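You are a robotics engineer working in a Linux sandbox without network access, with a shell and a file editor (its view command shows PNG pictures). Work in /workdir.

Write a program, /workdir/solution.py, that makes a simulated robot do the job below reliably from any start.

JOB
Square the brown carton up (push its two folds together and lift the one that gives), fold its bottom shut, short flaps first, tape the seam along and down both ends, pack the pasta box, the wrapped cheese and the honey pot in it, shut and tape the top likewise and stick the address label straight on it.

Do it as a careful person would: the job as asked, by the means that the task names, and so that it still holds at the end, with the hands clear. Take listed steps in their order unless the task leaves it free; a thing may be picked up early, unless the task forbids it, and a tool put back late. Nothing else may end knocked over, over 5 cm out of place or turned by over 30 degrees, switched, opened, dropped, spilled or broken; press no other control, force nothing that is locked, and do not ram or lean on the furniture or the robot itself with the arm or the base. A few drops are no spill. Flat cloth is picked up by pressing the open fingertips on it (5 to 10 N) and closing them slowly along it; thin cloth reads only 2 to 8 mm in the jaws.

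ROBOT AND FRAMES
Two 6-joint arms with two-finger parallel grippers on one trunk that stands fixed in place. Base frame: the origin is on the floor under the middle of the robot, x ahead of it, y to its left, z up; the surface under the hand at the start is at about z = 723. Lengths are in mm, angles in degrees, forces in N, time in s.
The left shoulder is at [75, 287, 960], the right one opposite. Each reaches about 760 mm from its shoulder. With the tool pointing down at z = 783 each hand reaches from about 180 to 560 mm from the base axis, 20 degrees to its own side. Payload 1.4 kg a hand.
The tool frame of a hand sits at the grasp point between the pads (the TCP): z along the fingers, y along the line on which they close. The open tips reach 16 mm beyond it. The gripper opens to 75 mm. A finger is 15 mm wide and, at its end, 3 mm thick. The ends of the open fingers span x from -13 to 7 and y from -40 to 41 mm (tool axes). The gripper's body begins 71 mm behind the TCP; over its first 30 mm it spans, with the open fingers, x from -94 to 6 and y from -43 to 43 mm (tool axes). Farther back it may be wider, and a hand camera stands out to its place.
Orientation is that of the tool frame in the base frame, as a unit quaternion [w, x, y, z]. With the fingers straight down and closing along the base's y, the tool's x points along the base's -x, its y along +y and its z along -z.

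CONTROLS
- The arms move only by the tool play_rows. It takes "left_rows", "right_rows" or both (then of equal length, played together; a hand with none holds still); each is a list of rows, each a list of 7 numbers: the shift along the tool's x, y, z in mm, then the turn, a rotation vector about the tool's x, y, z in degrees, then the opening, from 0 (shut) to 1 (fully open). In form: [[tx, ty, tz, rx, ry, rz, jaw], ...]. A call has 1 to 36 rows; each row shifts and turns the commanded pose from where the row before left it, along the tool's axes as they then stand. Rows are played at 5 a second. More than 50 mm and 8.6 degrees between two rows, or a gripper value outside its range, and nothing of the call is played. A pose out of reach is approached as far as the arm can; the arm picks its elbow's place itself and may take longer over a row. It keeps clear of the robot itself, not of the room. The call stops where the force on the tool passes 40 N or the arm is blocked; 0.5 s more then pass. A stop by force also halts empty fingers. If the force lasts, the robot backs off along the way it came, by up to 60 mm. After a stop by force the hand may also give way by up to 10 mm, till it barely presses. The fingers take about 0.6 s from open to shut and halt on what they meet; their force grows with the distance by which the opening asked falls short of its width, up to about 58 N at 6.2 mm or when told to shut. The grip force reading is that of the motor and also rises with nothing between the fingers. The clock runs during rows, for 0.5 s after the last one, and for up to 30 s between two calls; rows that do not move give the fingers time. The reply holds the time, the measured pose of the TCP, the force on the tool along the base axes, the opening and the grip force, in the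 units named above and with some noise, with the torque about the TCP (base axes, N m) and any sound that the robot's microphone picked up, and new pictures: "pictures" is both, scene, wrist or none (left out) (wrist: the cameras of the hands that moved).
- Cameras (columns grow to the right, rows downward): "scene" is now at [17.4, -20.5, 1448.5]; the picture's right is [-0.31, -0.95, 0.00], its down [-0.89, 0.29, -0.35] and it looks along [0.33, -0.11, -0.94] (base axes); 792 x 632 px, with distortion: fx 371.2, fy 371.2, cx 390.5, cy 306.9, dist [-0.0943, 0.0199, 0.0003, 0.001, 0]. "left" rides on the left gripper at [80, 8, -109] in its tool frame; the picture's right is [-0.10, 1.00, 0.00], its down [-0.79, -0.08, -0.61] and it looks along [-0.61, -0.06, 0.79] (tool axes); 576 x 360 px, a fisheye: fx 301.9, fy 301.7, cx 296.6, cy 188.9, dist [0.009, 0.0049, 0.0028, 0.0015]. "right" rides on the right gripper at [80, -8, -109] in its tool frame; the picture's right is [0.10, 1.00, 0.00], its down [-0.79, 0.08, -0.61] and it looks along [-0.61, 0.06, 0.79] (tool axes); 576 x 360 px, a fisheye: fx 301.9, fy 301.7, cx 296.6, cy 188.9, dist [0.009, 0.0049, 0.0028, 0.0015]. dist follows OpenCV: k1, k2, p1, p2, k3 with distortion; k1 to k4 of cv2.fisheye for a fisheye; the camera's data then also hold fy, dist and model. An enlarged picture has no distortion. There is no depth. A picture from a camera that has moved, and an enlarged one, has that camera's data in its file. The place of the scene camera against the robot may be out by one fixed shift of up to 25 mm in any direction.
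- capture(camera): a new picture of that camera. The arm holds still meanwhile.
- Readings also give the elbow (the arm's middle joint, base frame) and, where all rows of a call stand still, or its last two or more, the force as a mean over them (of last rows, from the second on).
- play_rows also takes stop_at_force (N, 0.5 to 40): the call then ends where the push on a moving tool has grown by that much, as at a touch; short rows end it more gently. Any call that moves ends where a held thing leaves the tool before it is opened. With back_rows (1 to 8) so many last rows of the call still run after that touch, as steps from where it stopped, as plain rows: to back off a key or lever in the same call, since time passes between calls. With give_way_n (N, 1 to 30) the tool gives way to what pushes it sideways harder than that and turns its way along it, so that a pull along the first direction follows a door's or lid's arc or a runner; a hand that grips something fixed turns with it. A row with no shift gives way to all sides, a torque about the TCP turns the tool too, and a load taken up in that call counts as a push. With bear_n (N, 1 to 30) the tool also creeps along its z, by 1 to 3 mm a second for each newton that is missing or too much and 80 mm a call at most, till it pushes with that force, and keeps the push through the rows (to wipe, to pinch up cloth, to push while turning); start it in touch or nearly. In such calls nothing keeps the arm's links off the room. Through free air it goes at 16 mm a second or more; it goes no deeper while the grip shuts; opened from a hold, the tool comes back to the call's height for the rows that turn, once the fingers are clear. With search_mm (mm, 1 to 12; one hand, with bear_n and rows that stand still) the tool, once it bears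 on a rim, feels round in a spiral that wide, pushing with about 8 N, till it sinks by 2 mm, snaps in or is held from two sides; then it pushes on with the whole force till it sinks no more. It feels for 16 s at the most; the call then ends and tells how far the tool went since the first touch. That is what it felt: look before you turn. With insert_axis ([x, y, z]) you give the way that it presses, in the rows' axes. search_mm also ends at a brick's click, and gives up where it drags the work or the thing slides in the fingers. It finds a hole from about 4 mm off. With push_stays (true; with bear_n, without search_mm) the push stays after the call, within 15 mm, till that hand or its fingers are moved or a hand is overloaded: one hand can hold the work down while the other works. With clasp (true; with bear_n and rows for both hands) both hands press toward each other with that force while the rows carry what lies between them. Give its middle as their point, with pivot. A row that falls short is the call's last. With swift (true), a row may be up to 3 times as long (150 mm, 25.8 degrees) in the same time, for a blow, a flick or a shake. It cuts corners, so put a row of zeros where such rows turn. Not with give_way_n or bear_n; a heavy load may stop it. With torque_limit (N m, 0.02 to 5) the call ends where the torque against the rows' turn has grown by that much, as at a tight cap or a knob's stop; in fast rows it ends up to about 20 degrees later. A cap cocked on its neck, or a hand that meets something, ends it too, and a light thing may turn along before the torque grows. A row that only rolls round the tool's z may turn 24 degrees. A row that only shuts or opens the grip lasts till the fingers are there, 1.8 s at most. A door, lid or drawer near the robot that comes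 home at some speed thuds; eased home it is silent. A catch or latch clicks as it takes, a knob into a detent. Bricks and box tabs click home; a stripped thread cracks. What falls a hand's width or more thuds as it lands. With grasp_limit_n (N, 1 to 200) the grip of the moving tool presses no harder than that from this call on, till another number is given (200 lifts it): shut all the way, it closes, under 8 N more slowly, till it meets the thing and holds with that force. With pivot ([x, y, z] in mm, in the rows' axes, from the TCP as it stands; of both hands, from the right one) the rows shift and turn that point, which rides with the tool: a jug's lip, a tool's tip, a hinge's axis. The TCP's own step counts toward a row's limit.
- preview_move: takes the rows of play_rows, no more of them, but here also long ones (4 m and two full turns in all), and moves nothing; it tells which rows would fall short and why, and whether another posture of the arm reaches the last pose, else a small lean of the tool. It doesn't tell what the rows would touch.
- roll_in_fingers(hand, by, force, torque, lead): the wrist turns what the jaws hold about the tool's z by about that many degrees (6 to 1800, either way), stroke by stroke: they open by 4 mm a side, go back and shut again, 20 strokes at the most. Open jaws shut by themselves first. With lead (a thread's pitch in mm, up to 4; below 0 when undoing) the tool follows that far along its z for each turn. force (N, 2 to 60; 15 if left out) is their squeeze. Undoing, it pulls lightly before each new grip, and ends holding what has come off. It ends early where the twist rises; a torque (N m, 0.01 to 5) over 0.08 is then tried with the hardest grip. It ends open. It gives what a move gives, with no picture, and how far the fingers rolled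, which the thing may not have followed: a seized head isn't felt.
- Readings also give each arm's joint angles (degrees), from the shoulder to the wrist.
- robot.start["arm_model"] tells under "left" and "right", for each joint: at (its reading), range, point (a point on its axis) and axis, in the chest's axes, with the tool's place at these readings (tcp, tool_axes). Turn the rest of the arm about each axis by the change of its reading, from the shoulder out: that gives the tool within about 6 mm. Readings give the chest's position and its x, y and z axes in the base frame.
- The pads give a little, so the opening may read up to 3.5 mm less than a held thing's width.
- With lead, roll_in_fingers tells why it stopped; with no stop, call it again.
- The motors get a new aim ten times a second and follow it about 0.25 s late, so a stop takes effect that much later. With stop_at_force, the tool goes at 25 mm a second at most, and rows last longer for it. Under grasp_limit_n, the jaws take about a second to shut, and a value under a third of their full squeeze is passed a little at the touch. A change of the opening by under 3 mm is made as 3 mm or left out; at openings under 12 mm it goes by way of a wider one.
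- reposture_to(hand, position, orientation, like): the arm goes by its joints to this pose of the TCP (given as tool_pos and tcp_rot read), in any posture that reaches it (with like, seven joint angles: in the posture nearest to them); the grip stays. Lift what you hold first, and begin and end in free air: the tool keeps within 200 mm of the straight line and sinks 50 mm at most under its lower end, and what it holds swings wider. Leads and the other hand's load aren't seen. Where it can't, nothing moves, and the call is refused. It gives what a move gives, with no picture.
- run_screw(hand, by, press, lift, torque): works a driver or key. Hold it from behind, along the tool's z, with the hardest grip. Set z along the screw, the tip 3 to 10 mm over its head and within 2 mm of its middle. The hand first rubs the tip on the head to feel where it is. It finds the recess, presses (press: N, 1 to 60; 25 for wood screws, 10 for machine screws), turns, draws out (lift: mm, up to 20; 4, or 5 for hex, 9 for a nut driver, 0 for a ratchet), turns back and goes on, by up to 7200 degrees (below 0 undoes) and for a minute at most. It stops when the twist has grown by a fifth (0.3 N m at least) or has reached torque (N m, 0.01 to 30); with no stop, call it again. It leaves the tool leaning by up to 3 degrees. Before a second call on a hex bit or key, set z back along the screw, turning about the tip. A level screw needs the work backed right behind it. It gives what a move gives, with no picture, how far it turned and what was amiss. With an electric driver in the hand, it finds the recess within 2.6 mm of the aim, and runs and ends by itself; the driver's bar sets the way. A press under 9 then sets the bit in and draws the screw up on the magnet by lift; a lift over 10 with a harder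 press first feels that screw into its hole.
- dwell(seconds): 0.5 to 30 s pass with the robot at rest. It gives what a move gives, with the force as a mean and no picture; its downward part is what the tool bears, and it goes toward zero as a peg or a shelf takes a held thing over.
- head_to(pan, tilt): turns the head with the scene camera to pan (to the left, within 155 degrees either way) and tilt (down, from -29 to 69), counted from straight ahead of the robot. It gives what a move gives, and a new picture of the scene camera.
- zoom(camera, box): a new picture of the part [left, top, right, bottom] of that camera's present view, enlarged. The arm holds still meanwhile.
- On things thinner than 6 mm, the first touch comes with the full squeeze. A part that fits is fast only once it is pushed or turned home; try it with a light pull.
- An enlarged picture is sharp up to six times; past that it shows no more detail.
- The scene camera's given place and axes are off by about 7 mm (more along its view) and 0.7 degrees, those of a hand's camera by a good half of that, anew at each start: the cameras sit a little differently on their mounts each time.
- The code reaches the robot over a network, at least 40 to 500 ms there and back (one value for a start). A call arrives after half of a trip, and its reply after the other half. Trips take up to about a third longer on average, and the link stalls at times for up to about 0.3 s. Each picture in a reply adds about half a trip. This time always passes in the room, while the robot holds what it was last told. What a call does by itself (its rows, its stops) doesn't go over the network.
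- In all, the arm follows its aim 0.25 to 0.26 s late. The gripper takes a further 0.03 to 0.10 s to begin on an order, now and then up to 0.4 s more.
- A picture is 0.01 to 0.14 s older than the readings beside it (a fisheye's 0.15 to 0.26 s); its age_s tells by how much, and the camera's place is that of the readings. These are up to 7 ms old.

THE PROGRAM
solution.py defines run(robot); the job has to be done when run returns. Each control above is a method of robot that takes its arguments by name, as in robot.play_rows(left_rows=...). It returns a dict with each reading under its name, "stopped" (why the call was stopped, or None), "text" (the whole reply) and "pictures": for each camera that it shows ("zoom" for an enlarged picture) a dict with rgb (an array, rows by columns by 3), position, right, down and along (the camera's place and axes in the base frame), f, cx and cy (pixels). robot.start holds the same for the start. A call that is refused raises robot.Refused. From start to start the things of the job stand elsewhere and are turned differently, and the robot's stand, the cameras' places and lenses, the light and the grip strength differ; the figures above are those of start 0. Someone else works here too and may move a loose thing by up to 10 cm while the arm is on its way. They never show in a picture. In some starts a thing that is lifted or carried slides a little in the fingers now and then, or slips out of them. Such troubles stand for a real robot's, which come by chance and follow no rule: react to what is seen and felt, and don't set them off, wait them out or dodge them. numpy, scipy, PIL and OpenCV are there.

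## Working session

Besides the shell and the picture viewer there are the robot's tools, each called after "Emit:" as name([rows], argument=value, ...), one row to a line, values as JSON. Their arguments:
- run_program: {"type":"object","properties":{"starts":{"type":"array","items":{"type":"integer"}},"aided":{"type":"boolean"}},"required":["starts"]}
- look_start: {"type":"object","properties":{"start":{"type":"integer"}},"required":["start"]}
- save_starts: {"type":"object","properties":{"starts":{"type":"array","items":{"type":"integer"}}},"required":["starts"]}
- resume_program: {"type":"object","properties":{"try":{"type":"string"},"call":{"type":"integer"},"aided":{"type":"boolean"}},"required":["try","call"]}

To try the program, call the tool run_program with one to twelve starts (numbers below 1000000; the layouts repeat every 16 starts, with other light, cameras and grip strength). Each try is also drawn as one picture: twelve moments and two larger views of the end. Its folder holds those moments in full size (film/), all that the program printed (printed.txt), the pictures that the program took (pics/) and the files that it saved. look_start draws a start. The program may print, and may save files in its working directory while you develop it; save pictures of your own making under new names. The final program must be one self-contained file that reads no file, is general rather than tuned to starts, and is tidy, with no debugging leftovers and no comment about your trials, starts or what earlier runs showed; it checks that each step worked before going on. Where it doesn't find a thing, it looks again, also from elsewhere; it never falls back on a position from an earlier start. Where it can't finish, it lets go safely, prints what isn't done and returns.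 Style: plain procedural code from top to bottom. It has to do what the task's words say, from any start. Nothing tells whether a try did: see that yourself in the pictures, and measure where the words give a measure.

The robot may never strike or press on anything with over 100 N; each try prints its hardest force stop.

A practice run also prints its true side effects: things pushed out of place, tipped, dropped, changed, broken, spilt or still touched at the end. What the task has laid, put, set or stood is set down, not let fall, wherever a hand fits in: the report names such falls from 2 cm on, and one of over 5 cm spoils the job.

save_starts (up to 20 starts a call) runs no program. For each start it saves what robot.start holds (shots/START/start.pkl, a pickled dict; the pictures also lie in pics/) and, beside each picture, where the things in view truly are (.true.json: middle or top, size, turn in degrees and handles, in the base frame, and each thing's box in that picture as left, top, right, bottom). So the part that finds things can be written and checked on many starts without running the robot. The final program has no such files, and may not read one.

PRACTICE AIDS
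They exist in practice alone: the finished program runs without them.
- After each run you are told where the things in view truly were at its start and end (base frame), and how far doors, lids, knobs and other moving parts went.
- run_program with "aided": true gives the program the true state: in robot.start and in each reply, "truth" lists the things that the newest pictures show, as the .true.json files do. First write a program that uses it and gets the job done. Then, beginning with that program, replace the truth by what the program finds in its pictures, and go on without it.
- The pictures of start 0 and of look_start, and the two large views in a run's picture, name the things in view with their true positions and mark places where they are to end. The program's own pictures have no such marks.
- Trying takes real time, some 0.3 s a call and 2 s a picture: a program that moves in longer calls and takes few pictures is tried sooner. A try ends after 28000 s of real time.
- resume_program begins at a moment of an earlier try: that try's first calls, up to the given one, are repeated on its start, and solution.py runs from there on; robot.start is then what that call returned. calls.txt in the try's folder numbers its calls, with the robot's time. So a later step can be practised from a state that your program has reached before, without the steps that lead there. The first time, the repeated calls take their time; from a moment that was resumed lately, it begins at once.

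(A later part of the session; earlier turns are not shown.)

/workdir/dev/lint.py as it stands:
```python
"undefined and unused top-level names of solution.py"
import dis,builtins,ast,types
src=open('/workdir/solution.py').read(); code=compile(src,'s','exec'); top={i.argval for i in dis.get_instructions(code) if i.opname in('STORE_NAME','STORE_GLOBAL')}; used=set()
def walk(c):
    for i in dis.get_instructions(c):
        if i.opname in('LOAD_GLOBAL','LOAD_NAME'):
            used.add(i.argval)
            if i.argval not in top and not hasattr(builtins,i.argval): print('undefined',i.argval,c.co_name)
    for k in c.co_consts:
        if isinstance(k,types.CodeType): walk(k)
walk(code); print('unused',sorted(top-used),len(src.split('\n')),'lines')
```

```bash
cd /workdir && wc -l src/*.py && python3 dev/mk.py && python3 dev/lint.py && cat src/a_geometry.py src/b_motion.py
```

```text
   186 src/a_geometry.py
   324 src/b_motion.py
   302 src/c_seeing.py
   146 src/d_calibrate.py
   145 src/e_carton.py
   141 src/f_look.py
   186 src/g_square.py
   156 src/h_turn.py
   101 src/i_flaps.py
   284 src/j_tape.py
    71 src/k_flip.py
   155 src/l_pack.py
    42 src/m_top.py
   105 src/n_label.py
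    70 src/y_run.py
  2414 total
unused ['SHOTS', '__doc__', 'far_end', 'run'] 2557 lines
"""Squares up, shuts, tapes, packs and labels a carton with two arms.

Lengths are in mm, angles in degrees and forces in N. All places are in the frame in which the
scene camera and both arms are brought to agree at the start; it lies close to the base frame.
"""
import itertools
import re

import cv2
import numpy as np
from scipy.optimize import least_squares
from scipy.spatial.transform import Rotation

X, Y, Z = np.eye(3)
SIDE = {"left": 1, "right": -1}
OTHER = {"left": "right", "right": "left"}
TABLE_Z, MAT_Z = 720.0, 723.0


class Trouble(Exception):
    """A step did not go as it should."""


class Slip(Trouble):
    """A held thing has left the fingers."""


# ---------------------------------------------------------------- geometry

def vec(*values):
    return np.array(values, float)


def norm(v):
    return np.linalg.norm(v, axis=-1)


def unit(v):
    return v / norm(v)


def sin(angle):
    return np.sin(np.radians(angle))


def cos(angle):
    return np.cos(np.radians(angle))


def heading(v):
    return np.degrees(np.arctan2(v[1], v[0]))


def wrapped(angle, period=360):
    return (angle + period / 2) % period - period / 2


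def turn(vector):
    """The rotation matrix of a rotation vector."""
    return cv2.Rodrigues(np.radians(vector))[0]


def turn_of(matrix):
    """The rotation vector of a rotation matrix."""
    return np.degrees(Rotation.from_matrix(matrix).as_rotvec())


def frame(z, y):
    """Axes with the given z, and with y as near as it can be to the given one."""
    z = unit(z)
    y = unit(y - z * (z @ y))
    return np.column_stack([np.cross(y, z), y, z])


def pointing(hand, pitch=0, roll=0, spin=0, yaw=0):
    """Tool axes: from straight down, pitched ahead, rolled to the middle and spun about the fingers."""
    s = SIDE[hand]
    return turn(Z * yaw) @ turn(-X * s * roll) @ turn(-Y * pitch) @ frame(-Z, Y) @ turn(-Z * s * spin)


def block(low, high):
    """An upright solid between two corners. A solid is its middle, its axes and its half sizes."""
    low, high = vec(*low), vec(*high)
    return (low + high) / 2, np.eye(3), (high - low) / 2


def gap_to_solids(balls, solids):
    middle, axes, half = (np.array(part) for part in zip(*solids))
    beyond = np.abs((balls[None, :, :3] - middle[:, None]) @ axes) - half[:, None]
    return (norm(np.maximum(beyond, 0)) + np.minimum(beyond.max(2), 0) - balls[:, 3]).min()


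def gap_to_balls(a, b):
    return (norm(a[:, None, :3] - b[None, :, :3]) - a[:, None, 3] - b[None, :, 3]).min()


def carried(balls, place, axes):
    """Balls (x, y, z, radius) that are given in a frame of their own, set at its place."""
    return np.column_stack([place + balls[:, :3] @ axes.T, balls[:, 3]])


# ---------------------------------------------------------------- the arms

LOWEST = vec(-148, -88, 2, -88, 2, -118)
HIGHEST = vec(173, 118, 175, 88, 178, 118)
STIFFNESS = vec(300, 200, 210, 12.5, 12.9, 9.7)  # N m per radian
ROOT = {hand: vec(60, 300 * s, 960) for hand, s in SIDE.items()}
SHOULDER, UPPER_ARM, FOREARM, WRIST, BEND = 20.0, 264.0, 252.2, 74.0, 13.76
WRIST_TO_TCP = vec(44, 0, 166.6)
TCP, TIP = vec(0, 0, 0), vec(-1, 0, 16)
JAW_SPAN = 75.0
HEAD = block((-120, -110, 0), (110, 110, 1550))
OWN_BODY = [block((-200, -445, 0), (160, 445, 862))] + [block((0, y - 62, 0), (122, y + 62, 1010)) for y in (-300, 300)]


def chain(hand, q):
    """For joint angles q: the TCP, the tool's axes, a point on each joint's axis, and these axes."""
    s = SIDE[hand]
    out = vec(cos(q[0]), -s * sin(q[0]), 0)
    across = vec(-out[1], out[0], 0)
    pitch = q[1] + q[2] + q[3]
    upper, fore, last, fifth = (sin(a) * out + cos(a) * Z for a in (q[1], q[1] + q[2] - BEND, pitch, pitch - 90))
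    shoulder = ROOT[hand] + SHOULDER * out
    elbow = shoulder + UPPER_ARM * upper
    knuckle = elbow + FOREARM * fore
    wrist = knuckle + WRIST * last
    z = sin(q[4]) * last - s * cos(q[4]) * across
    side = sin(q[4]) * across + s * cos(q[4]) * last
    axes = np.column_stack([-fifth * cos(q[5]) - s * side * sin(q[5]), side * cos(q[5]) - s * fifth * sin(q[5]), z])
    points = np.array([ROOT[hand], shoulder, elbow, knuckle, wrist, wrist])
    return wrist + axes @ WRIST_TO_TCP, axes, points, np.array([-s * Z, across, across, across, s * fifth, -s * z])


def joints_for(hand, place, axes):
    """The joint angles, elbow up, for a pose of the TCP."""
    s = SIDE[hand]
    wrist = place - axes @ WRIST_TO_TCP - ROOT[hand]
    bearing = heading(wrist)
    out = vec(cos(bearing), sin(bearing), 0)
    z = axes[:, 2]
    pitch = wrapped(heading((z[2], z @ out)) - 135) + 135
    fifth = sin(pitch) * Z - cos(pitch) * out
    ahead, up = norm(wrist[:2]) - SHOULDER - WRIST * sin(pitch), wrist[2] - WRIST * cos(pitch)
    stretch = (ahead ** 2 + up ** 2 - UPPER_ARM ** 2 - FOREARM ** 2) / (2 * UPPER_ARM * FOREARM)
    elbow = np.degrees(np.arccos(np.clip(stretch, -1, 1)))
    shoulder = heading((up, ahead)) - heading((UPPER_ARM + FOREARM * cos(elbow), FOREARM * sin(elbow)))
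    swing = np.degrees(np.arcsin(np.clip(z[1] * out[0] - z[0] * out[1], -1, 1)))
    spin = heading((-fifth @ axes[:, 0], fifth @ axes[:, 1]))
    return vec(-s * bearing, shoulder, elbow + BEND, pitch - shoulder - elbow - BEND, 90 + s * swing, -s * spin)


def levers(hand, q, at):
    """How far the tool's point `at` goes for a radian of each joint."""
    place, axes, points, joint_axes = chain(hand, q)
    return np.cross(joint_axes, place + axes @ at - points)


def spare(hand, q):
    """About how many degrees are left to the joints' limits, to full stretch and to the robot's own body."""
    place, axes, points, _ = chain(hand, q)
    balls = np.vstack([carried(hand_balls(hand, 40), place, axes), np.column_stack([points[3:5], (45, 36)])])
    ahead = (points[4] - points[0]) @ unit(points[1] - points[0])
    return min((q - LOWEST).min(), (HIGHEST - q).min(), q[2] - BEND - 12, q[1] + 45, ahead / 4 - 10, gap_to_solids(balls, OWN_BODY) / 2 - 2)


def hand_balls(hand, jaw):
    """Balls that fill the hand, in its own frame; the first three are its camera."""
    s = SIDE[hand]
    balls = [(85, 8 * s, -122, 22), (45, 4 * s, -128, 8), (10, 2 * s, -130, 8), (-44, 0, -135, 31), (-78, 0, -110, 18)]
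    balls += [(x, y, -86, 20) for x in (-76, -44, -12) for y in (-25, 25)]
    balls += [(x, y, -77, 8) for x in (-88, -58, -28, 0) for y in (-37, 37)]
    finger = ((-1, 1, 10, 6), (-4, 3, -4, 8), (-4, 6, -22, 10), (-22, 6, -28, 10), (-6, 10, -44, 13),
              (-36, 10, -46, 13), (-6, 13, -62, 14), (-42, 13, -64, 14), (-80, 13, -66, 14))
    return np.array(balls + [(x, k * (jaw / 2 + y), z, r) for x, y, z, r in finger for k in (-1, 1)], float)


def arm_balls(hand, q):
    """Balls that fill the arm's links."""
    _, _, points, axes = chain(hand, q)
    _, shoulder, elbow, knuckle, wrist, _ = points
    fifth = SIDE[hand] * axes[4]
    bulge = elbow + 60 * turn(axes[1] * (q[1] + q[2] - 90)) @ Z
    balls = [(*p, 42) for p in np.linspace(shoulder, elbow, 6)[1:]] + [(*p, 36) for p in np.linspace(bulge, knuckle, 7)]
    return np.array(balls + [(*knuckle, 45), (*(knuckle + wrist) / 2 + 35 * fifth, 38), (*wrist + 50 * fifth, 38), (*wrist, 36)])


# ---------------------------------------------------------------- moving

LINK = {"robot": None, "reading": None, "heard": []}
WORLD = {"scene": (np.eye(3), np.zeros(3)), "mat": vec(420, 0, MAT_Z), "carton": None, "things": {}, "homes": {}, "placed": [], "fallen": set(),
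         "pan": None, "laid": np.inf}
ARM = {hand: {} for hand in SIDE}
MOST_LEAD = 108.0


def call(name, **arguments):
    """Uses one of the robot's controls, and keeps its readings and what it heard."""
    try:
        reply = getattr(LINK["robot"], name)(**arguments)
    except LINK["robot"].Refused as refusal:
        raise Trouble(f"{name} was refused: {refusal}")
    if "left_tool_pos" in reply:
        LINK["reading"] = reply
    for line in reply["text"].splitlines():
        if line.startswith("heard:"):
            LINK["heard"] += [sound.strip() for sound in line[6:].split(",")]
    return reply


def read_pose(hand):
    w, x, y, z = LINK["reading"][hand + "_tcp_rot"]
    return vec(*LINK["reading"][hand + "_tool_pos"]), Rotation.from_quat([x, y, z, w]).as_matrix()


def read_joints(hand):
    return joints_for(hand, *read_pose(hand))


def read_gap(hand):
    return LINK["reading"][hand + "_finger_gap"]


def true_pose(hand, q, errors=None):
    """Where the tool is when the joints read q. Errors: six of the joints, then shift and tilt of the root."""
    errors = ARM[hand]["errors"] if errors is None else errors
    place, axes = chain(hand, q + errors[:6])[:2]
    tilt = turn(vec(*errors[9:11], 0))
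    return ROOT[hand] + errors[6:9] + tilt @ (place - ROOT[hand]), tilt @ axes


def pose_of(hand):
    return true_pose(hand, read_joints(hand))


def where(hand, at=TIP):
    place, axes = pose_of(hand)
    return place + axes @ at


def way(place, axes, jaw=None, at=TIP, push=np.zeros(3)):
    """A way point: the tool's point `at` is at the place and pushes with a force; the jaws' gap is in mm."""
    return {"place": place, "axes": axes, "jaw": jaw, "at": at, "push": push}


def shifted(point, shift=np.zeros(3), **changes):
    return {**point, "place": point["place"] + shift, **changes}


def aim(hand, shift=np.zeros(3), **changes):
    """The way point that the hand was last sent to, with changes."""
    return shifted(ARM[hand]["aim"], shift, **changes)


def joints_at(hand, point):
    """What the joints read at a way point."""
    errors = ARM[hand]["errors"]
    untilt = turn(vec(*errors[9:11], 0)).T
    place = point["place"] - point["axes"] @ point["at"] - ROOT[hand] - errors[6:9]
    return joints_for(hand, ROOT[hand] + untilt @ place, untilt @ point["axes"]) - errors[:6]


def way_at(hand, q, jaw, at=TIP):
    place, axes = true_pose(hand, q)
    return way(place + axes @ at, axes, jaw, at)


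def led_joints(hand, point):
    """The joint angles that bring the soft arm to a way point: they lead by what each joint bears, as far as the robot allows."""
    q, load = joints_at(hand, point), ARM[hand]["load"]
    torque = levers(hand, q, point["at"]) @ point["push"]
    if load:
        torque += levers(hand, q, load["middle"]) @ Z * load["weight"]
    give = torque / 1000 / STIFFNESS
    return q + np.degrees(give) * MOST_LEAD / max(norm(give @ levers(hand, q, TCP)), MOST_LEAD)


def command_for(hand, point):
    """The joint angles to ask for; where the wrist is at a limit, the point keeps its place and the tool leans."""
    wanted = led_joints(hand, point) + ARM[hand]["trim"]
    q = np.clip(wanted, LOWEST + 0.7, HIGHEST - 0.7)
    lever = levers(hand, q, point["at"])
    q[:3] += np.linalg.lstsq(lever[:3].T, (wanted - q) @ lever, rcond=0.05)[0]
    return q


def take_over(hand):
    """Goes on from where the hand is, as the robot does at the start and after a stop."""
    arm = ARM[hand]
    arm["sent"] = read_pose(hand)
    arm["aim"] = way_at(hand, read_joints(hand), arm["aim"]["jaw"], arm["aim"]["at"])


def rows_for(paths):
    """Rows for lists of way points. Each comes with the number of its point and the poses that it asks for."""
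    poses = {hand: ARM[hand]["sent"] for hand in paths}
    for index, points in enumerate(zip(*paths.values())):
        goals = {hand: chain(hand, command_for(hand, point))[:2] for hand, point in zip(paths, points)}
        steps = {hand: (goals[hand][0] - place, turn_of(axes.T @ goals[hand][1])) for hand, (place, axes) in poses.items()}
        parts = int(max(max(norm(shift) / 48, norm(twist) / 8.3) for shift, twist in steps.values())) + 1
        for _ in range(parts):
            row = {}
            for (hand, (shift, twist)), point in zip(steps.items(), points):
                place, axes = poses[hand]
                row[hand] = [*map(float, axes.T @ shift / parts), *map(float, twist / parts), float(np.clip(point["jaw"] / JAW_SPAN, 0, 1))]
                poses = {**poses, hand: (place + shift / parts, axes @ turn(twist / parts))}
            yield row, index, poses


def play(paths, rest=0, **options):
    """Plays lists of way points, one a row, for one hand or both, and waits for `rest` seconds.

    It passes over a point that is just out of reach, and goes on if a thing has only shifted in the fingers.
    """
    paths = {hand: points + points[-1:] * round(5 * rest) for hand, points in paths.items()}
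    while all(paths.values()):
        rows = list(itertools.islice(rows_for(paths), 36))
        reply = call("play_rows", **{hand + "_rows": [row[hand] for row, _, _ in rows] for hand in paths}, **options)
        loose = re.search(r"row (\d+) \((left|right) hand\): the held thing left", reply["text"])
        short = re.findall(r"(left|right) hand out of reach, [^:]*: row (\d+) .*?short by ([\d.]+) mm", reply["text"])
        _, done, poses = rows[min(int(loose[1] if loose else short[0][1] if short else 36), len(rows)) - 1]
        for hand in paths:
            ARM[hand].update(sent=poses[hand], aim=paths[hand][done])
        for hand in paths if reply["stopped"] else [one[0] for one in short]:
            take_over(hand)
        if loose:
            wait(1.5)
            if read_gap(loose[2]) < 0.3:
                raise Slip(f"the {loose[2]} hand has lost its hold")
        elif reply["stopped"] or any(float(one[2]) > 20 for one in short):
            raise Trouble(reply["stopped"] or "a pose was out of reach")
        for hand in paths:
            ARM[hand]["aim"] = paths[hand][done]
        passed = not loose and bool(short or len(rows) < 36)
        paths = {hand: points[done + passed:] for hand, points in paths.items()}


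def move(paths, mm=20, deg=5, **options):
    """Moves one hand or both straight through their way points, by at most mm and deg a row."""
    last = {hand: ARM[hand]["aim"] for hand in paths}
    fine = {hand: [] for hand in paths}
    for together in zip(*paths.values()):
        legs = {}
        for hand, b in zip(paths, together):
            a = last[hand]
            a = shifted(a, a["axes"] @ (b["at"] - a["at"]), at=b["at"])
            last[hand] = b = {**b, "jaw": a["jaw"] if b["jaw"] is None else b["jaw"]}
            legs[hand] = a, b, turn_of(a["axes"].T @ b["axes"])
        count = max(max((norm(b["place"] - a["place"]) + 2 * norm(b["push"] - a["push"])) / mm, norm(twist) / deg)
                    for a, b, twist in legs.values())
        for t in np.linspace(0, 1, int(count + 2 - 1e-6) if count > 1 else 2)[1:]:
            for hand, (a, b, twist) in legs.items():
                blend = {key: a[key] + (b[key] - a[key]) * t for key in ("place", "jaw", "push")}
                fine[hand].append({**b, **blend, "axes": a["axes"] @ turn(twist * t)})
    play(fine, **options)


def wait(seconds):
    while seconds > 0:
        call("dwell", seconds=float(np.clip(seconds, 0.5, 30)))
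        seconds -= 30


def lag(hand):
    """How far a hand is from its aim."""
    return where(hand, aim(hand)["at"]) - aim(hand)["place"]


def settle(*hands, within=1.0):
    """Brings free hands to their aim: what the joints fall short by is added to the command."""
    for _ in range(4):
        if all(norm(lag(hand)) < within for hand in hands):
            return
        for hand in hands:
            short = joints_at(hand, aim(hand)) - read_joints(hand)
            ARM[hand]["trim"] = np.clip(ARM[hand]["trim"] + 0.8 * short, -6, 6)
        play({hand: [aim(hand)] for hand in hands}, rest=0.6)


def body_balls(hand, q, jaw, loaded=True):
    """Balls that fill the hand, what it holds and the arm."""
    own = [hand_balls(hand, jaw)] + ([ARM[hand]["load"]["balls"]] if loaded and ARM[hand]["load"] else [])
    return np.vstack([carried(np.vstack(own), *true_pose(hand, q)), arm_balls(hand, q)])


def surroundings(but=None):
    """The things beside the mat as solids; whatever stands behind the mat counts as one wall that leans back."""
    x, y, _ = WORLD["mat"]
    solids = [block((near + back, -700, 0), (1200, left, top)) for back, top in ((0, 850), (30, 1000))
              for near, left in ((max(x + 180, 605), min(y, x - 410) + 10), (x + 180, y - 100))]
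    return solids + [solid for name, thing in WORLD["things"].items() if name != but for solid in thing["solids"]]


def carton_solids():
    return list(boards(WORLD["carton"]).values()) if WORLD["carton"] else []


def obstacles():
    """All that a hand on its way keeps clear of. Till the things are found, the table counts as higher."""
    table = block((WORLD["mat"][0] - 185, -700, 0), (1200, 900, MAT_Z if WORLD["things"] else 800))
    return [table, HEAD] + surroundings() + carton_solids()


def ease(hand, points, solids=None):
    """How well the way points suit an arm: its spare degrees, or half its room (mm) if that is less."""
    least = np.inf
    for point in points:
        least = min(least, spare(hand, led_joints(hand, point)))
        if solids and least > -10:
            least = min(least, gap_to_solids(body_balls(hand, joints_at(hand, point), point["jaw"] or 0), solids) / 2)
    return least


def choose(choices, worth, enough=7):
    """The first of the choices that is worth enough, or else the best."""
    best, most = None, -np.inf
    for choice in choices:
        value = worth(choice)
        if value > most:
            best, most = choice, value
        if most >= enough:
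            break
    return best, most


def room_for(hand, jaw):
    """A function that tells how much room (mm) the arm has at given joint angles."""
    solids, other = obstacles(), OTHER[hand]
    other_arm = body_balls(other, read_joints(other), read_gap(other))

    def room(q):
        balls = body_balls(hand, q, jaw)
        return min(gap_to_solids(balls, solids), gap_to_balls(balls, other_arm) - 15, 20 + 4 * spare(hand, q))
    return room


def route(hand, corners, pace):
    """Joint angles, one set a row, that ease from corner to corner."""
    path = []
    for a, b in zip(corners, corners[1:]):
        poses = [chain(hand, q)[:2] for q in np.linspace(a, b, 5)]
        length = sum(max(norm(p1 - p0) / 36, norm(turn_of(r0.T @ r1)) / 6.5) for (p0, r0), (p1, r1) in zip(poses, poses[1:]))
        t = np.linspace(0, 1, int(1.25 * length / pace) + 3)[1:]
        path += list(a + np.outer(t - 0.3 * np.sin(2 * np.pi * t) / (2 * np.pi), b - a))
    return path


def travel(hand, point, rest=0.6):
    """Takes a hand through free air to a way point, round whatever stands between."""
    jaw = aim(hand)["jaw"] if point["jaw"] is None else point["jaw"]
    start, end = (np.clip(joints_at(hand, p), LOWEST, HIGHEST) for p in (aim(hand), point))
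    room = room_for(hand, max(jaw, read_gap(hand)))
    ends = [(chain(hand, q)[0], room(q)) for q in (start, end)]
    load = ARM[hand]["load"]

    def lack(q):
        place, axes = chain(hand, q)[:2]
        wanted = min(22, *(there - 3 + 0.15 * norm(place - end_place) for end_place, there in ends))
        lean = np.degrees(np.arccos(np.clip(axes[2] @ load["up"], -1, 1))) - 40 if load and "up" in load else 0
        return max(wanted - room(q), lean)

    dice = np.random.default_rng(0)
    best, least = None, np.inf
    for attempt in range(600):
        stops = np.linspace(start, end, 2 + (attempt > 0) + (attempt > 150))
        stops[1:-1] += dice.normal(size=stops[1:-1].shape) * min(6 + attempt / 5, 30)
        path = route(hand, stops, 0.65 if load else 1)
        worst = 0
        for k in dice.permutation(len(path)):
            worst = max(worst, lack(path[k]))
            if worst >= least:
                break
        if worst < least:
            best, least = path, worst
        if least <= 0:
            break
    if least > 15:
        raise Trouble(f"the {hand} arm finds no way")
    ARM[hand]["trim"] = np.zeros(6)
    play({hand: [way_at(hand, q, jaw) for q in best[:-1]] + [{**point, "jaw": jaw}]}, rest=rest)


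def park(*hands):
    """Takes the hands out to the sides, clear of the scene camera's view."""
    for hand in hands or SIDE:
        point = way(vec(330, 520 * SIDE[hand], 1000), pointing(hand, 10, yaw=35 * SIDE[hand]))
        if norm(aim(hand)["place"] - point["place"]) > 60:
            travel(hand, point, rest=0)


def above(point, up):
    """A way point above another; close to the robot it lies a little ahead, too."""
    return shifted(point, up * Z + X * np.clip(380 - (point["place"] - point["axes"] @ point["at"])[0], 0, 25))


def put_back(hand):
    """Sets what a hand holds down where it was taken."""
    name, (origin, own) = ARM[hand]["load"]["name"], ARM[hand]["load"]["pose"]
    home = WORLD["homes"][name]
    lying = way(home["place"], home["axes"] @ own.T, 0, origin)
    travel(hand, above(lying, 110))
    move({hand: [shifted(lying, 16 * Z)]}, mm=12, rest=0.6)
    if norm(lag(hand)) < 12:
        settle(hand, within=2)
    move({hand: [lying]}, mm=4)
    ARM[hand]["load"], WORLD["things"][name] = None, home
    WORLD["fallen"].discard(name)
    move({hand: [aim(hand)]}, rest=0.4)
    #D print('  down', off(hand), force(hand))
    move({hand: [aim(hand, jaw=min(read_gap(hand) + 33, JAW_SPAN))]}, rest=0.6)
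    move({hand: [aim(hand, 50 * Z), above(aim(hand), 110)]}, mm=15)
```

```bash
cd /workdir && cat src/l_pack.py src/y_run.py
```

```text
# ---------------------------------------------------------------- packing

FLOOR = 10 - HEIGHT / 2 - BOARD / 2
# For each of the goods: its hand, its size, its weight, how hard and how far below its top it is gripped,
# the hand's pitches, its place in the carton (along and across), and the roll that keeps the hand off the wall there.
GOODS = {"pasta box": {"hand": "left", "size": vec(110, 52, 60), "weight": 2.0, "grip": 14, "depth": 8, "pitches": (12, 18, 6, 0), "slot": (24, -34), "roll": 12},
         "wrapped cheese": {"hand": "left", "size": vec(100, 50, 40), "weight": 1.5, "grip": 6, "depth": 7, "pitches": (10, 5, 0, -5), "slot": (-2, 20), "roll": 0},
         "honey pot": {"hand": "right", "size": vec(52, 52, 63), "weight": 1.5, "grip": 15, "depth": 16, "pitches": (46, 40), "slot": (86, 22), "roll": 0}}


def spread_flaps():
    """Bends the long flaps outward, out of the hands' way."""
    def finger(hand, side, angle):
        axes = pointing(hand, 15, np.interp(angle, (-60, 0), (14, 8)), 0, yaw_of(carton))
        return flap_way(carton, side, angle, 62, axes, np.interp(angle, (-30, 0), (4, 0)), sense=-1)

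    sides = {"left": LEFT, "right": RIGHT}
    for _ in range(3):
        carton = WORLD["carton"]
        for hand, side in sides.items():
            travel(hand, shifted(finger(hand, side, 17), 50 * Z), rest=0)
        if not has_moved(carton):
            settle(*SIDE, within=3)
            move({hand: [finger(hand, side, angle) for angle in (17, 0, -15, -30, -45, -58)] for hand, side in sides.items()}, mm=12)
            #D tell('spread', off('left'), off('right'))
            wait(10)
            move({hand: [shifted(finger(hand, side, angle), up * Z, push=0 * Z) for angle, up in ((-40, 0), (-10, 5), (-10, 60))] for hand, side in sides.items()}, mm=15)
        if look_at_carton({**carton, "upper": vec(0, 0, -30, -30)}, flaps=(4, 4, 15, 15))["upper"][2:].max() < -20:
            return
    raise Trouble("the long flaps do not stay apart")


def grasp_way(name, thing, yaw, pitch, roll):
    goods = GOODS[name]
    return way(thing["place"] + Z * (goods["size"][2] - goods["depth"]), pointing(goods["hand"], pitch, roll, 0, yaw), JAW_SPAN, TCP)


def best_grasp(name, thing):
    """The heading, pitch and roll that give the hand most room at a thing."""
    hand, (length, width, _) = GOODS[name]["hand"], GOODS[name]["size"]
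    yaws = thing["yaw"] + vec(-180, 0, 180) if length > width else np.arange(-105, 46, 15)
    solids = surroundings(but=name) + carton_solids()
    choices = [(yaw, pitch, roll) for roll in (0, 8, -8, 16, -16, 24, -24) for pitch in GOODS[name]["pitches"] for yaw in sorted(yaws, key=abs)]
    return choose(choices, lambda c: ease(hand, [drawn_back(grasp_way(name, thing, *c), *back) for back in ((0, 0), (65, 15))], solids) - abs(c[2]) / 8, 5)


def pick_up(name):
    """Takes one of the goods from the table; tells whether it is in the hand."""
    goods, thing = GOODS[name], find_thing(name)
    hand, (length, width, height) = goods["hand"], goods["size"]
    (yaw, pitch, roll), worth = best_grasp(name, thing)
    #D print('  grasp', name, yaw, pitch, roll, worth)
    travel(hand, drawn_back(grasp_way(name, thing, yaw, pitch, roll), 65, 15), rest=1.2)
    thing = confirmed(hand, name)
    if not thing:
        return False
    grasp = grasp_way(name, thing, yaw, pitch, roll)
    move({hand: [drawn_back(grasp, 25, 12)]}, mm=12, rest=0.4)
    settle(hand, within=1.5)
    move({hand: [grasp]}, mm=8, rest=0.4)
    settle(hand, within=2)
    move({hand: [aim(hand, jaw=0)]}, grasp_limit_n=goods["grip"], rest=1.2)
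    #D tell('grip', read_gap(hand), off(hand), LINK['reading'][hand + '_finger_force'])
    if abs(read_gap(hand) - width + 1) > 5:
        move({hand: [aim(hand, jaw=JAW_SPAN)]}, rest=0.8)
        move({hand: [aim(hand, 80 * Z)]}, mm=12)
        return False
    own = pointing(hand, pitch).T
    foot = own @ (turn(-Z * yaw) @ (thing["place"] - where(hand, TCP)) * (1, 0, 1))
    balls = np.array([(x, 0, z, 27) for x in np.linspace(-1, 1, 4) * (length / 2 - 22) for z in (22, height - 22)])
    ARM[hand]["load"] = {"name": name, "weight": goods["weight"], "middle": foot + own @ Z * height / 2, "balls": carried(balls, foot, own),
                         "pose": (foot, own), "up": Z @ own.T}
    WORLD["homes"][name] = {**WORLD["things"].pop(name), "axes": turn(Z * yaw)}
    lifts = [[aim(hand, aside + up * Z) for up in (8, 45, 80)] for aside in (0 * X, -15 * X, 15 * X, -15 * Y, 15 * Y)]
    move({hand: [aim(hand, 8 * Z)] + choose(lifts, lambda lift: ease(hand, lift, surroundings()), 3)[0]}, mm=10, rest=0.4)
    #D held(name, 'lifted')
    return True


def slot_way(name, up=0, back=0):
    """The hand with one of the goods over its place on the carton's floor. The thing may tilt a little for the hand's sake."""
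    goods, carton = GOODS[name], WORLD["carton"]
    foot, own = ARM[goods["hand"]]["load"]["pose"]
    pitch, aloft = np.clip(goods["pitches"][0] - np.degrees(np.arcsin(own[2, 0])), -8, 8), np.interp(up, (70, 185), (0, 14))
    tilt = turn(-X * SIDE[goods["hand"]] * (goods["roll"] + aloft)) @ turn(-Y * (pitch + aloft / 2))
    place = vec(*goods["slot"], FLOOR) + vec(-back, 0, up + np.abs(tilt[2, :2]) @ goods["size"][:2] / 2)
    return way(carton["middle"] + carton["axes"] @ place, carton["axes"] @ tilt @ own.T, 0, foot)


def put_in(name):
    hand, back = GOODS[name]["hand"], max(GOODS[name]["slot"][0] - 60, 0)
    travel(hand, slot_way(name, 185, back))
    track_carton(WORLD["carton"])
    #D held(name, 'aloft')
    path = [slot_way(name, 185, back), slot_way(name, 100, back), slot_way(name, 70)]
    move({hand: path[1:]}, mm=14, rest=0.4)
    settle(hand, within=1.5)
    #D held(name, 'over')
    move({hand: [slot_way(name, 12)]}, mm=9, rest=0.4)
    #D held(name, 'near')
    if norm(lag(hand)) < 6:
        settle(hand, within=2.5)
    move({hand: [slot_way(name, -1)]}, mm=4, rest=0.4)
    ARM[hand]["load"], jaw = None, GOODS[name]["size"][1] + 9
    move({hand: [aim(hand)]}, rest=0.2)
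    #D tell('low', off(hand), force(hand), read_gap(hand), in_carton(name))
    move({hand: [aim(hand, jaw=jaw)]}, rest=0.8)
    move({hand: [{**point, "jaw": jaw} for point in path[::-1]]}, mm=14)


def seen_inside(name):
    """One of the goods as it lies in the carton, or nothing if it isn't seen near its place there."""
    carton = look_at_carton(flaps=(4, 4, 6, 6))
    slot = carton["middle"] + carton["axes"] @ vec(*GOODS[name]["slot"], FLOOR)
    yaws = yaw_of(carton) + np.arange(-18, 19, 6) if len(ZONES[name][2]) > 1 else [0]
    thing = locate(scene_picture(slot + 50 * Z, 140), name, slot, 36, yaws, 4, slot[2], boards(carton).values())
    #D print('  inside', name, (thing['place'] - carton['middle']) @ carton['axes'], thing['yaw'] - yaw_of(carton), '%.2f %.2f' % (thing['share'], thing['colour']), thing['count'], in_carton(name)); shot('in', slot, 170)
    return thing if likeness(thing) > 0.5 else None


def push_to_wall(pasta):
    """Slides the pasta box against the right wall, which leaves room for the fingers beside it."""
    carton = WORLD["carton"]
    along, across, _ = (pasta["place"] - carton["middle"]) @ carton["axes"]

    def finger(across, up, newtons=0):
        place = carton["middle"] + carton["axes"] @ vec(np.clip(along, 12, 32), across, FLOOR + up)
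        return way(place, pointing("left", 12, 14, 0, yaw_of(carton)), 0, vec(-1, -3, 16), -newtons * carton["axes"][:, 1])

    travel("left", finger(across + 44, 190))
    move({"left": [finger(across + 44, 18)]}, mm=16, rest=0.4)
    move({"left": [finger(-27, 18, 2)]}, mm=6, rest=0.4)
    #D tell('pushed', off('left'), in_carton('pasta box'))
    move({"left": [finger(-8, 25), finger(0, 190)]}, mm=16)


def pack_one(name):
    for _ in range(4):
        if pick_up(name):
            put_in(name)
            thing = seen_inside(name)
            if thing:
                return thing
    raise Trouble(f"the {name} does not get into the carton")


def pack():
    if WORLD["carton"]["upper"][2:].max() > -20:
        spread_flaps()
    for name in GOODS:
        if name not in WORLD["placed"]:
            thing = pack_one(name)
            WORLD["placed"].append(name)
            if name == "pasta box":
                push_to_wall(thing)
# ---------------------------------------------------------------- the job

STEPS = (("measuring the arms", calibrate), ("finding the things", survey), ("squaring the carton up", square_up),
         ("standing it up", stand_up), ("folding its bottom shut", fold_bottom), ("taping its bottom", tape_seam),
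         ("turning it over", turn_over), ("packing it", pack), ("folding its top shut", fold_top), ("taping its top", tape_seam),
         ("sticking the label on", stick_label))


def back_off(hand):
    """Ends a hand's push, lets go of a flap, and takes the hand up."""
    arm = ARM[hand]
    if arm["load"] and arm["load"]["weight"] and read_gap(hand) < 12:
        WORLD["fallen"].add(arm["load"]["name"])
        arm["load"] = None
    jaw = 0 if arm["load"] else read_gap(hand) + 15 * (read_gap(hand) > 0.8)
    arm["trim"], here = np.zeros(6), way_at(hand, read_joints(hand), jaw)
    play({hand: [here]}, rest=0.8)
    if here["place"][2] < 960:
        lifts = [drawn_back(here, back, up) for up in (100, 60, 25) for back in (15, 50)]
        move({hand: [choose(lifts, lambda lift: ease(hand, [lift]), 1)[0]]}, mm=12)


def let_go():
    """Frees both hands after some trouble, and sets down what they hold."""
    for action, hand in itertools.product((back_off, put_back, park), ("right", "left")):
        if action is not put_back or ARM[hand]["load"] and ARM[hand]["load"]["weight"]:
            try:
                action(hand)
            except Trouble as trouble:
                print(f"Trouble while letting go: {trouble}.")


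def look_again():
    """Finds the carton after some trouble, whatever has become of it."""
    carton = WORLD["carton"]
    if carton and is_shut(carton) and not is_lying(carton):
        look_at_carton(flaps=0, or_else=[{**carton, "upper": AJAR}], anyhow=True)
    elif carton:
        look_at_carton(shear=8, flaps=0 if is_shut(carton) else 20, anyhow=True)


def carry_out(what, step):
    """Does a step of the job, and takes it up again after trouble; tells whether it got done."""
    for attempt in range(4):
        try:
            if attempt:
                look_again()
            step()
            return True
        except Trouble as trouble:
            #D troubled(step, trouble)
            print(f"Trouble while {what}: {trouble}.")
            let_go()
    return False


def begin(robot):
    LINK.update(robot=robot, reading=robot.start)
    for hand in SIDE:
        ARM[hand].update(errors=USUAL_ERRORS, trim=np.zeros(6), load=None, aim={"jaw": JAW_SPAN, "at": TIP})
        take_over(hand)


def run(robot):
    begin(robot)
    for number, (what, step) in enumerate(STEPS):
        if not carry_out(what, step):
            print("Not done: " + ", ".join(what for what, _ in STEPS[number:]) + ".")
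            return
    print("The carton is packed, taped and labelled.")
```

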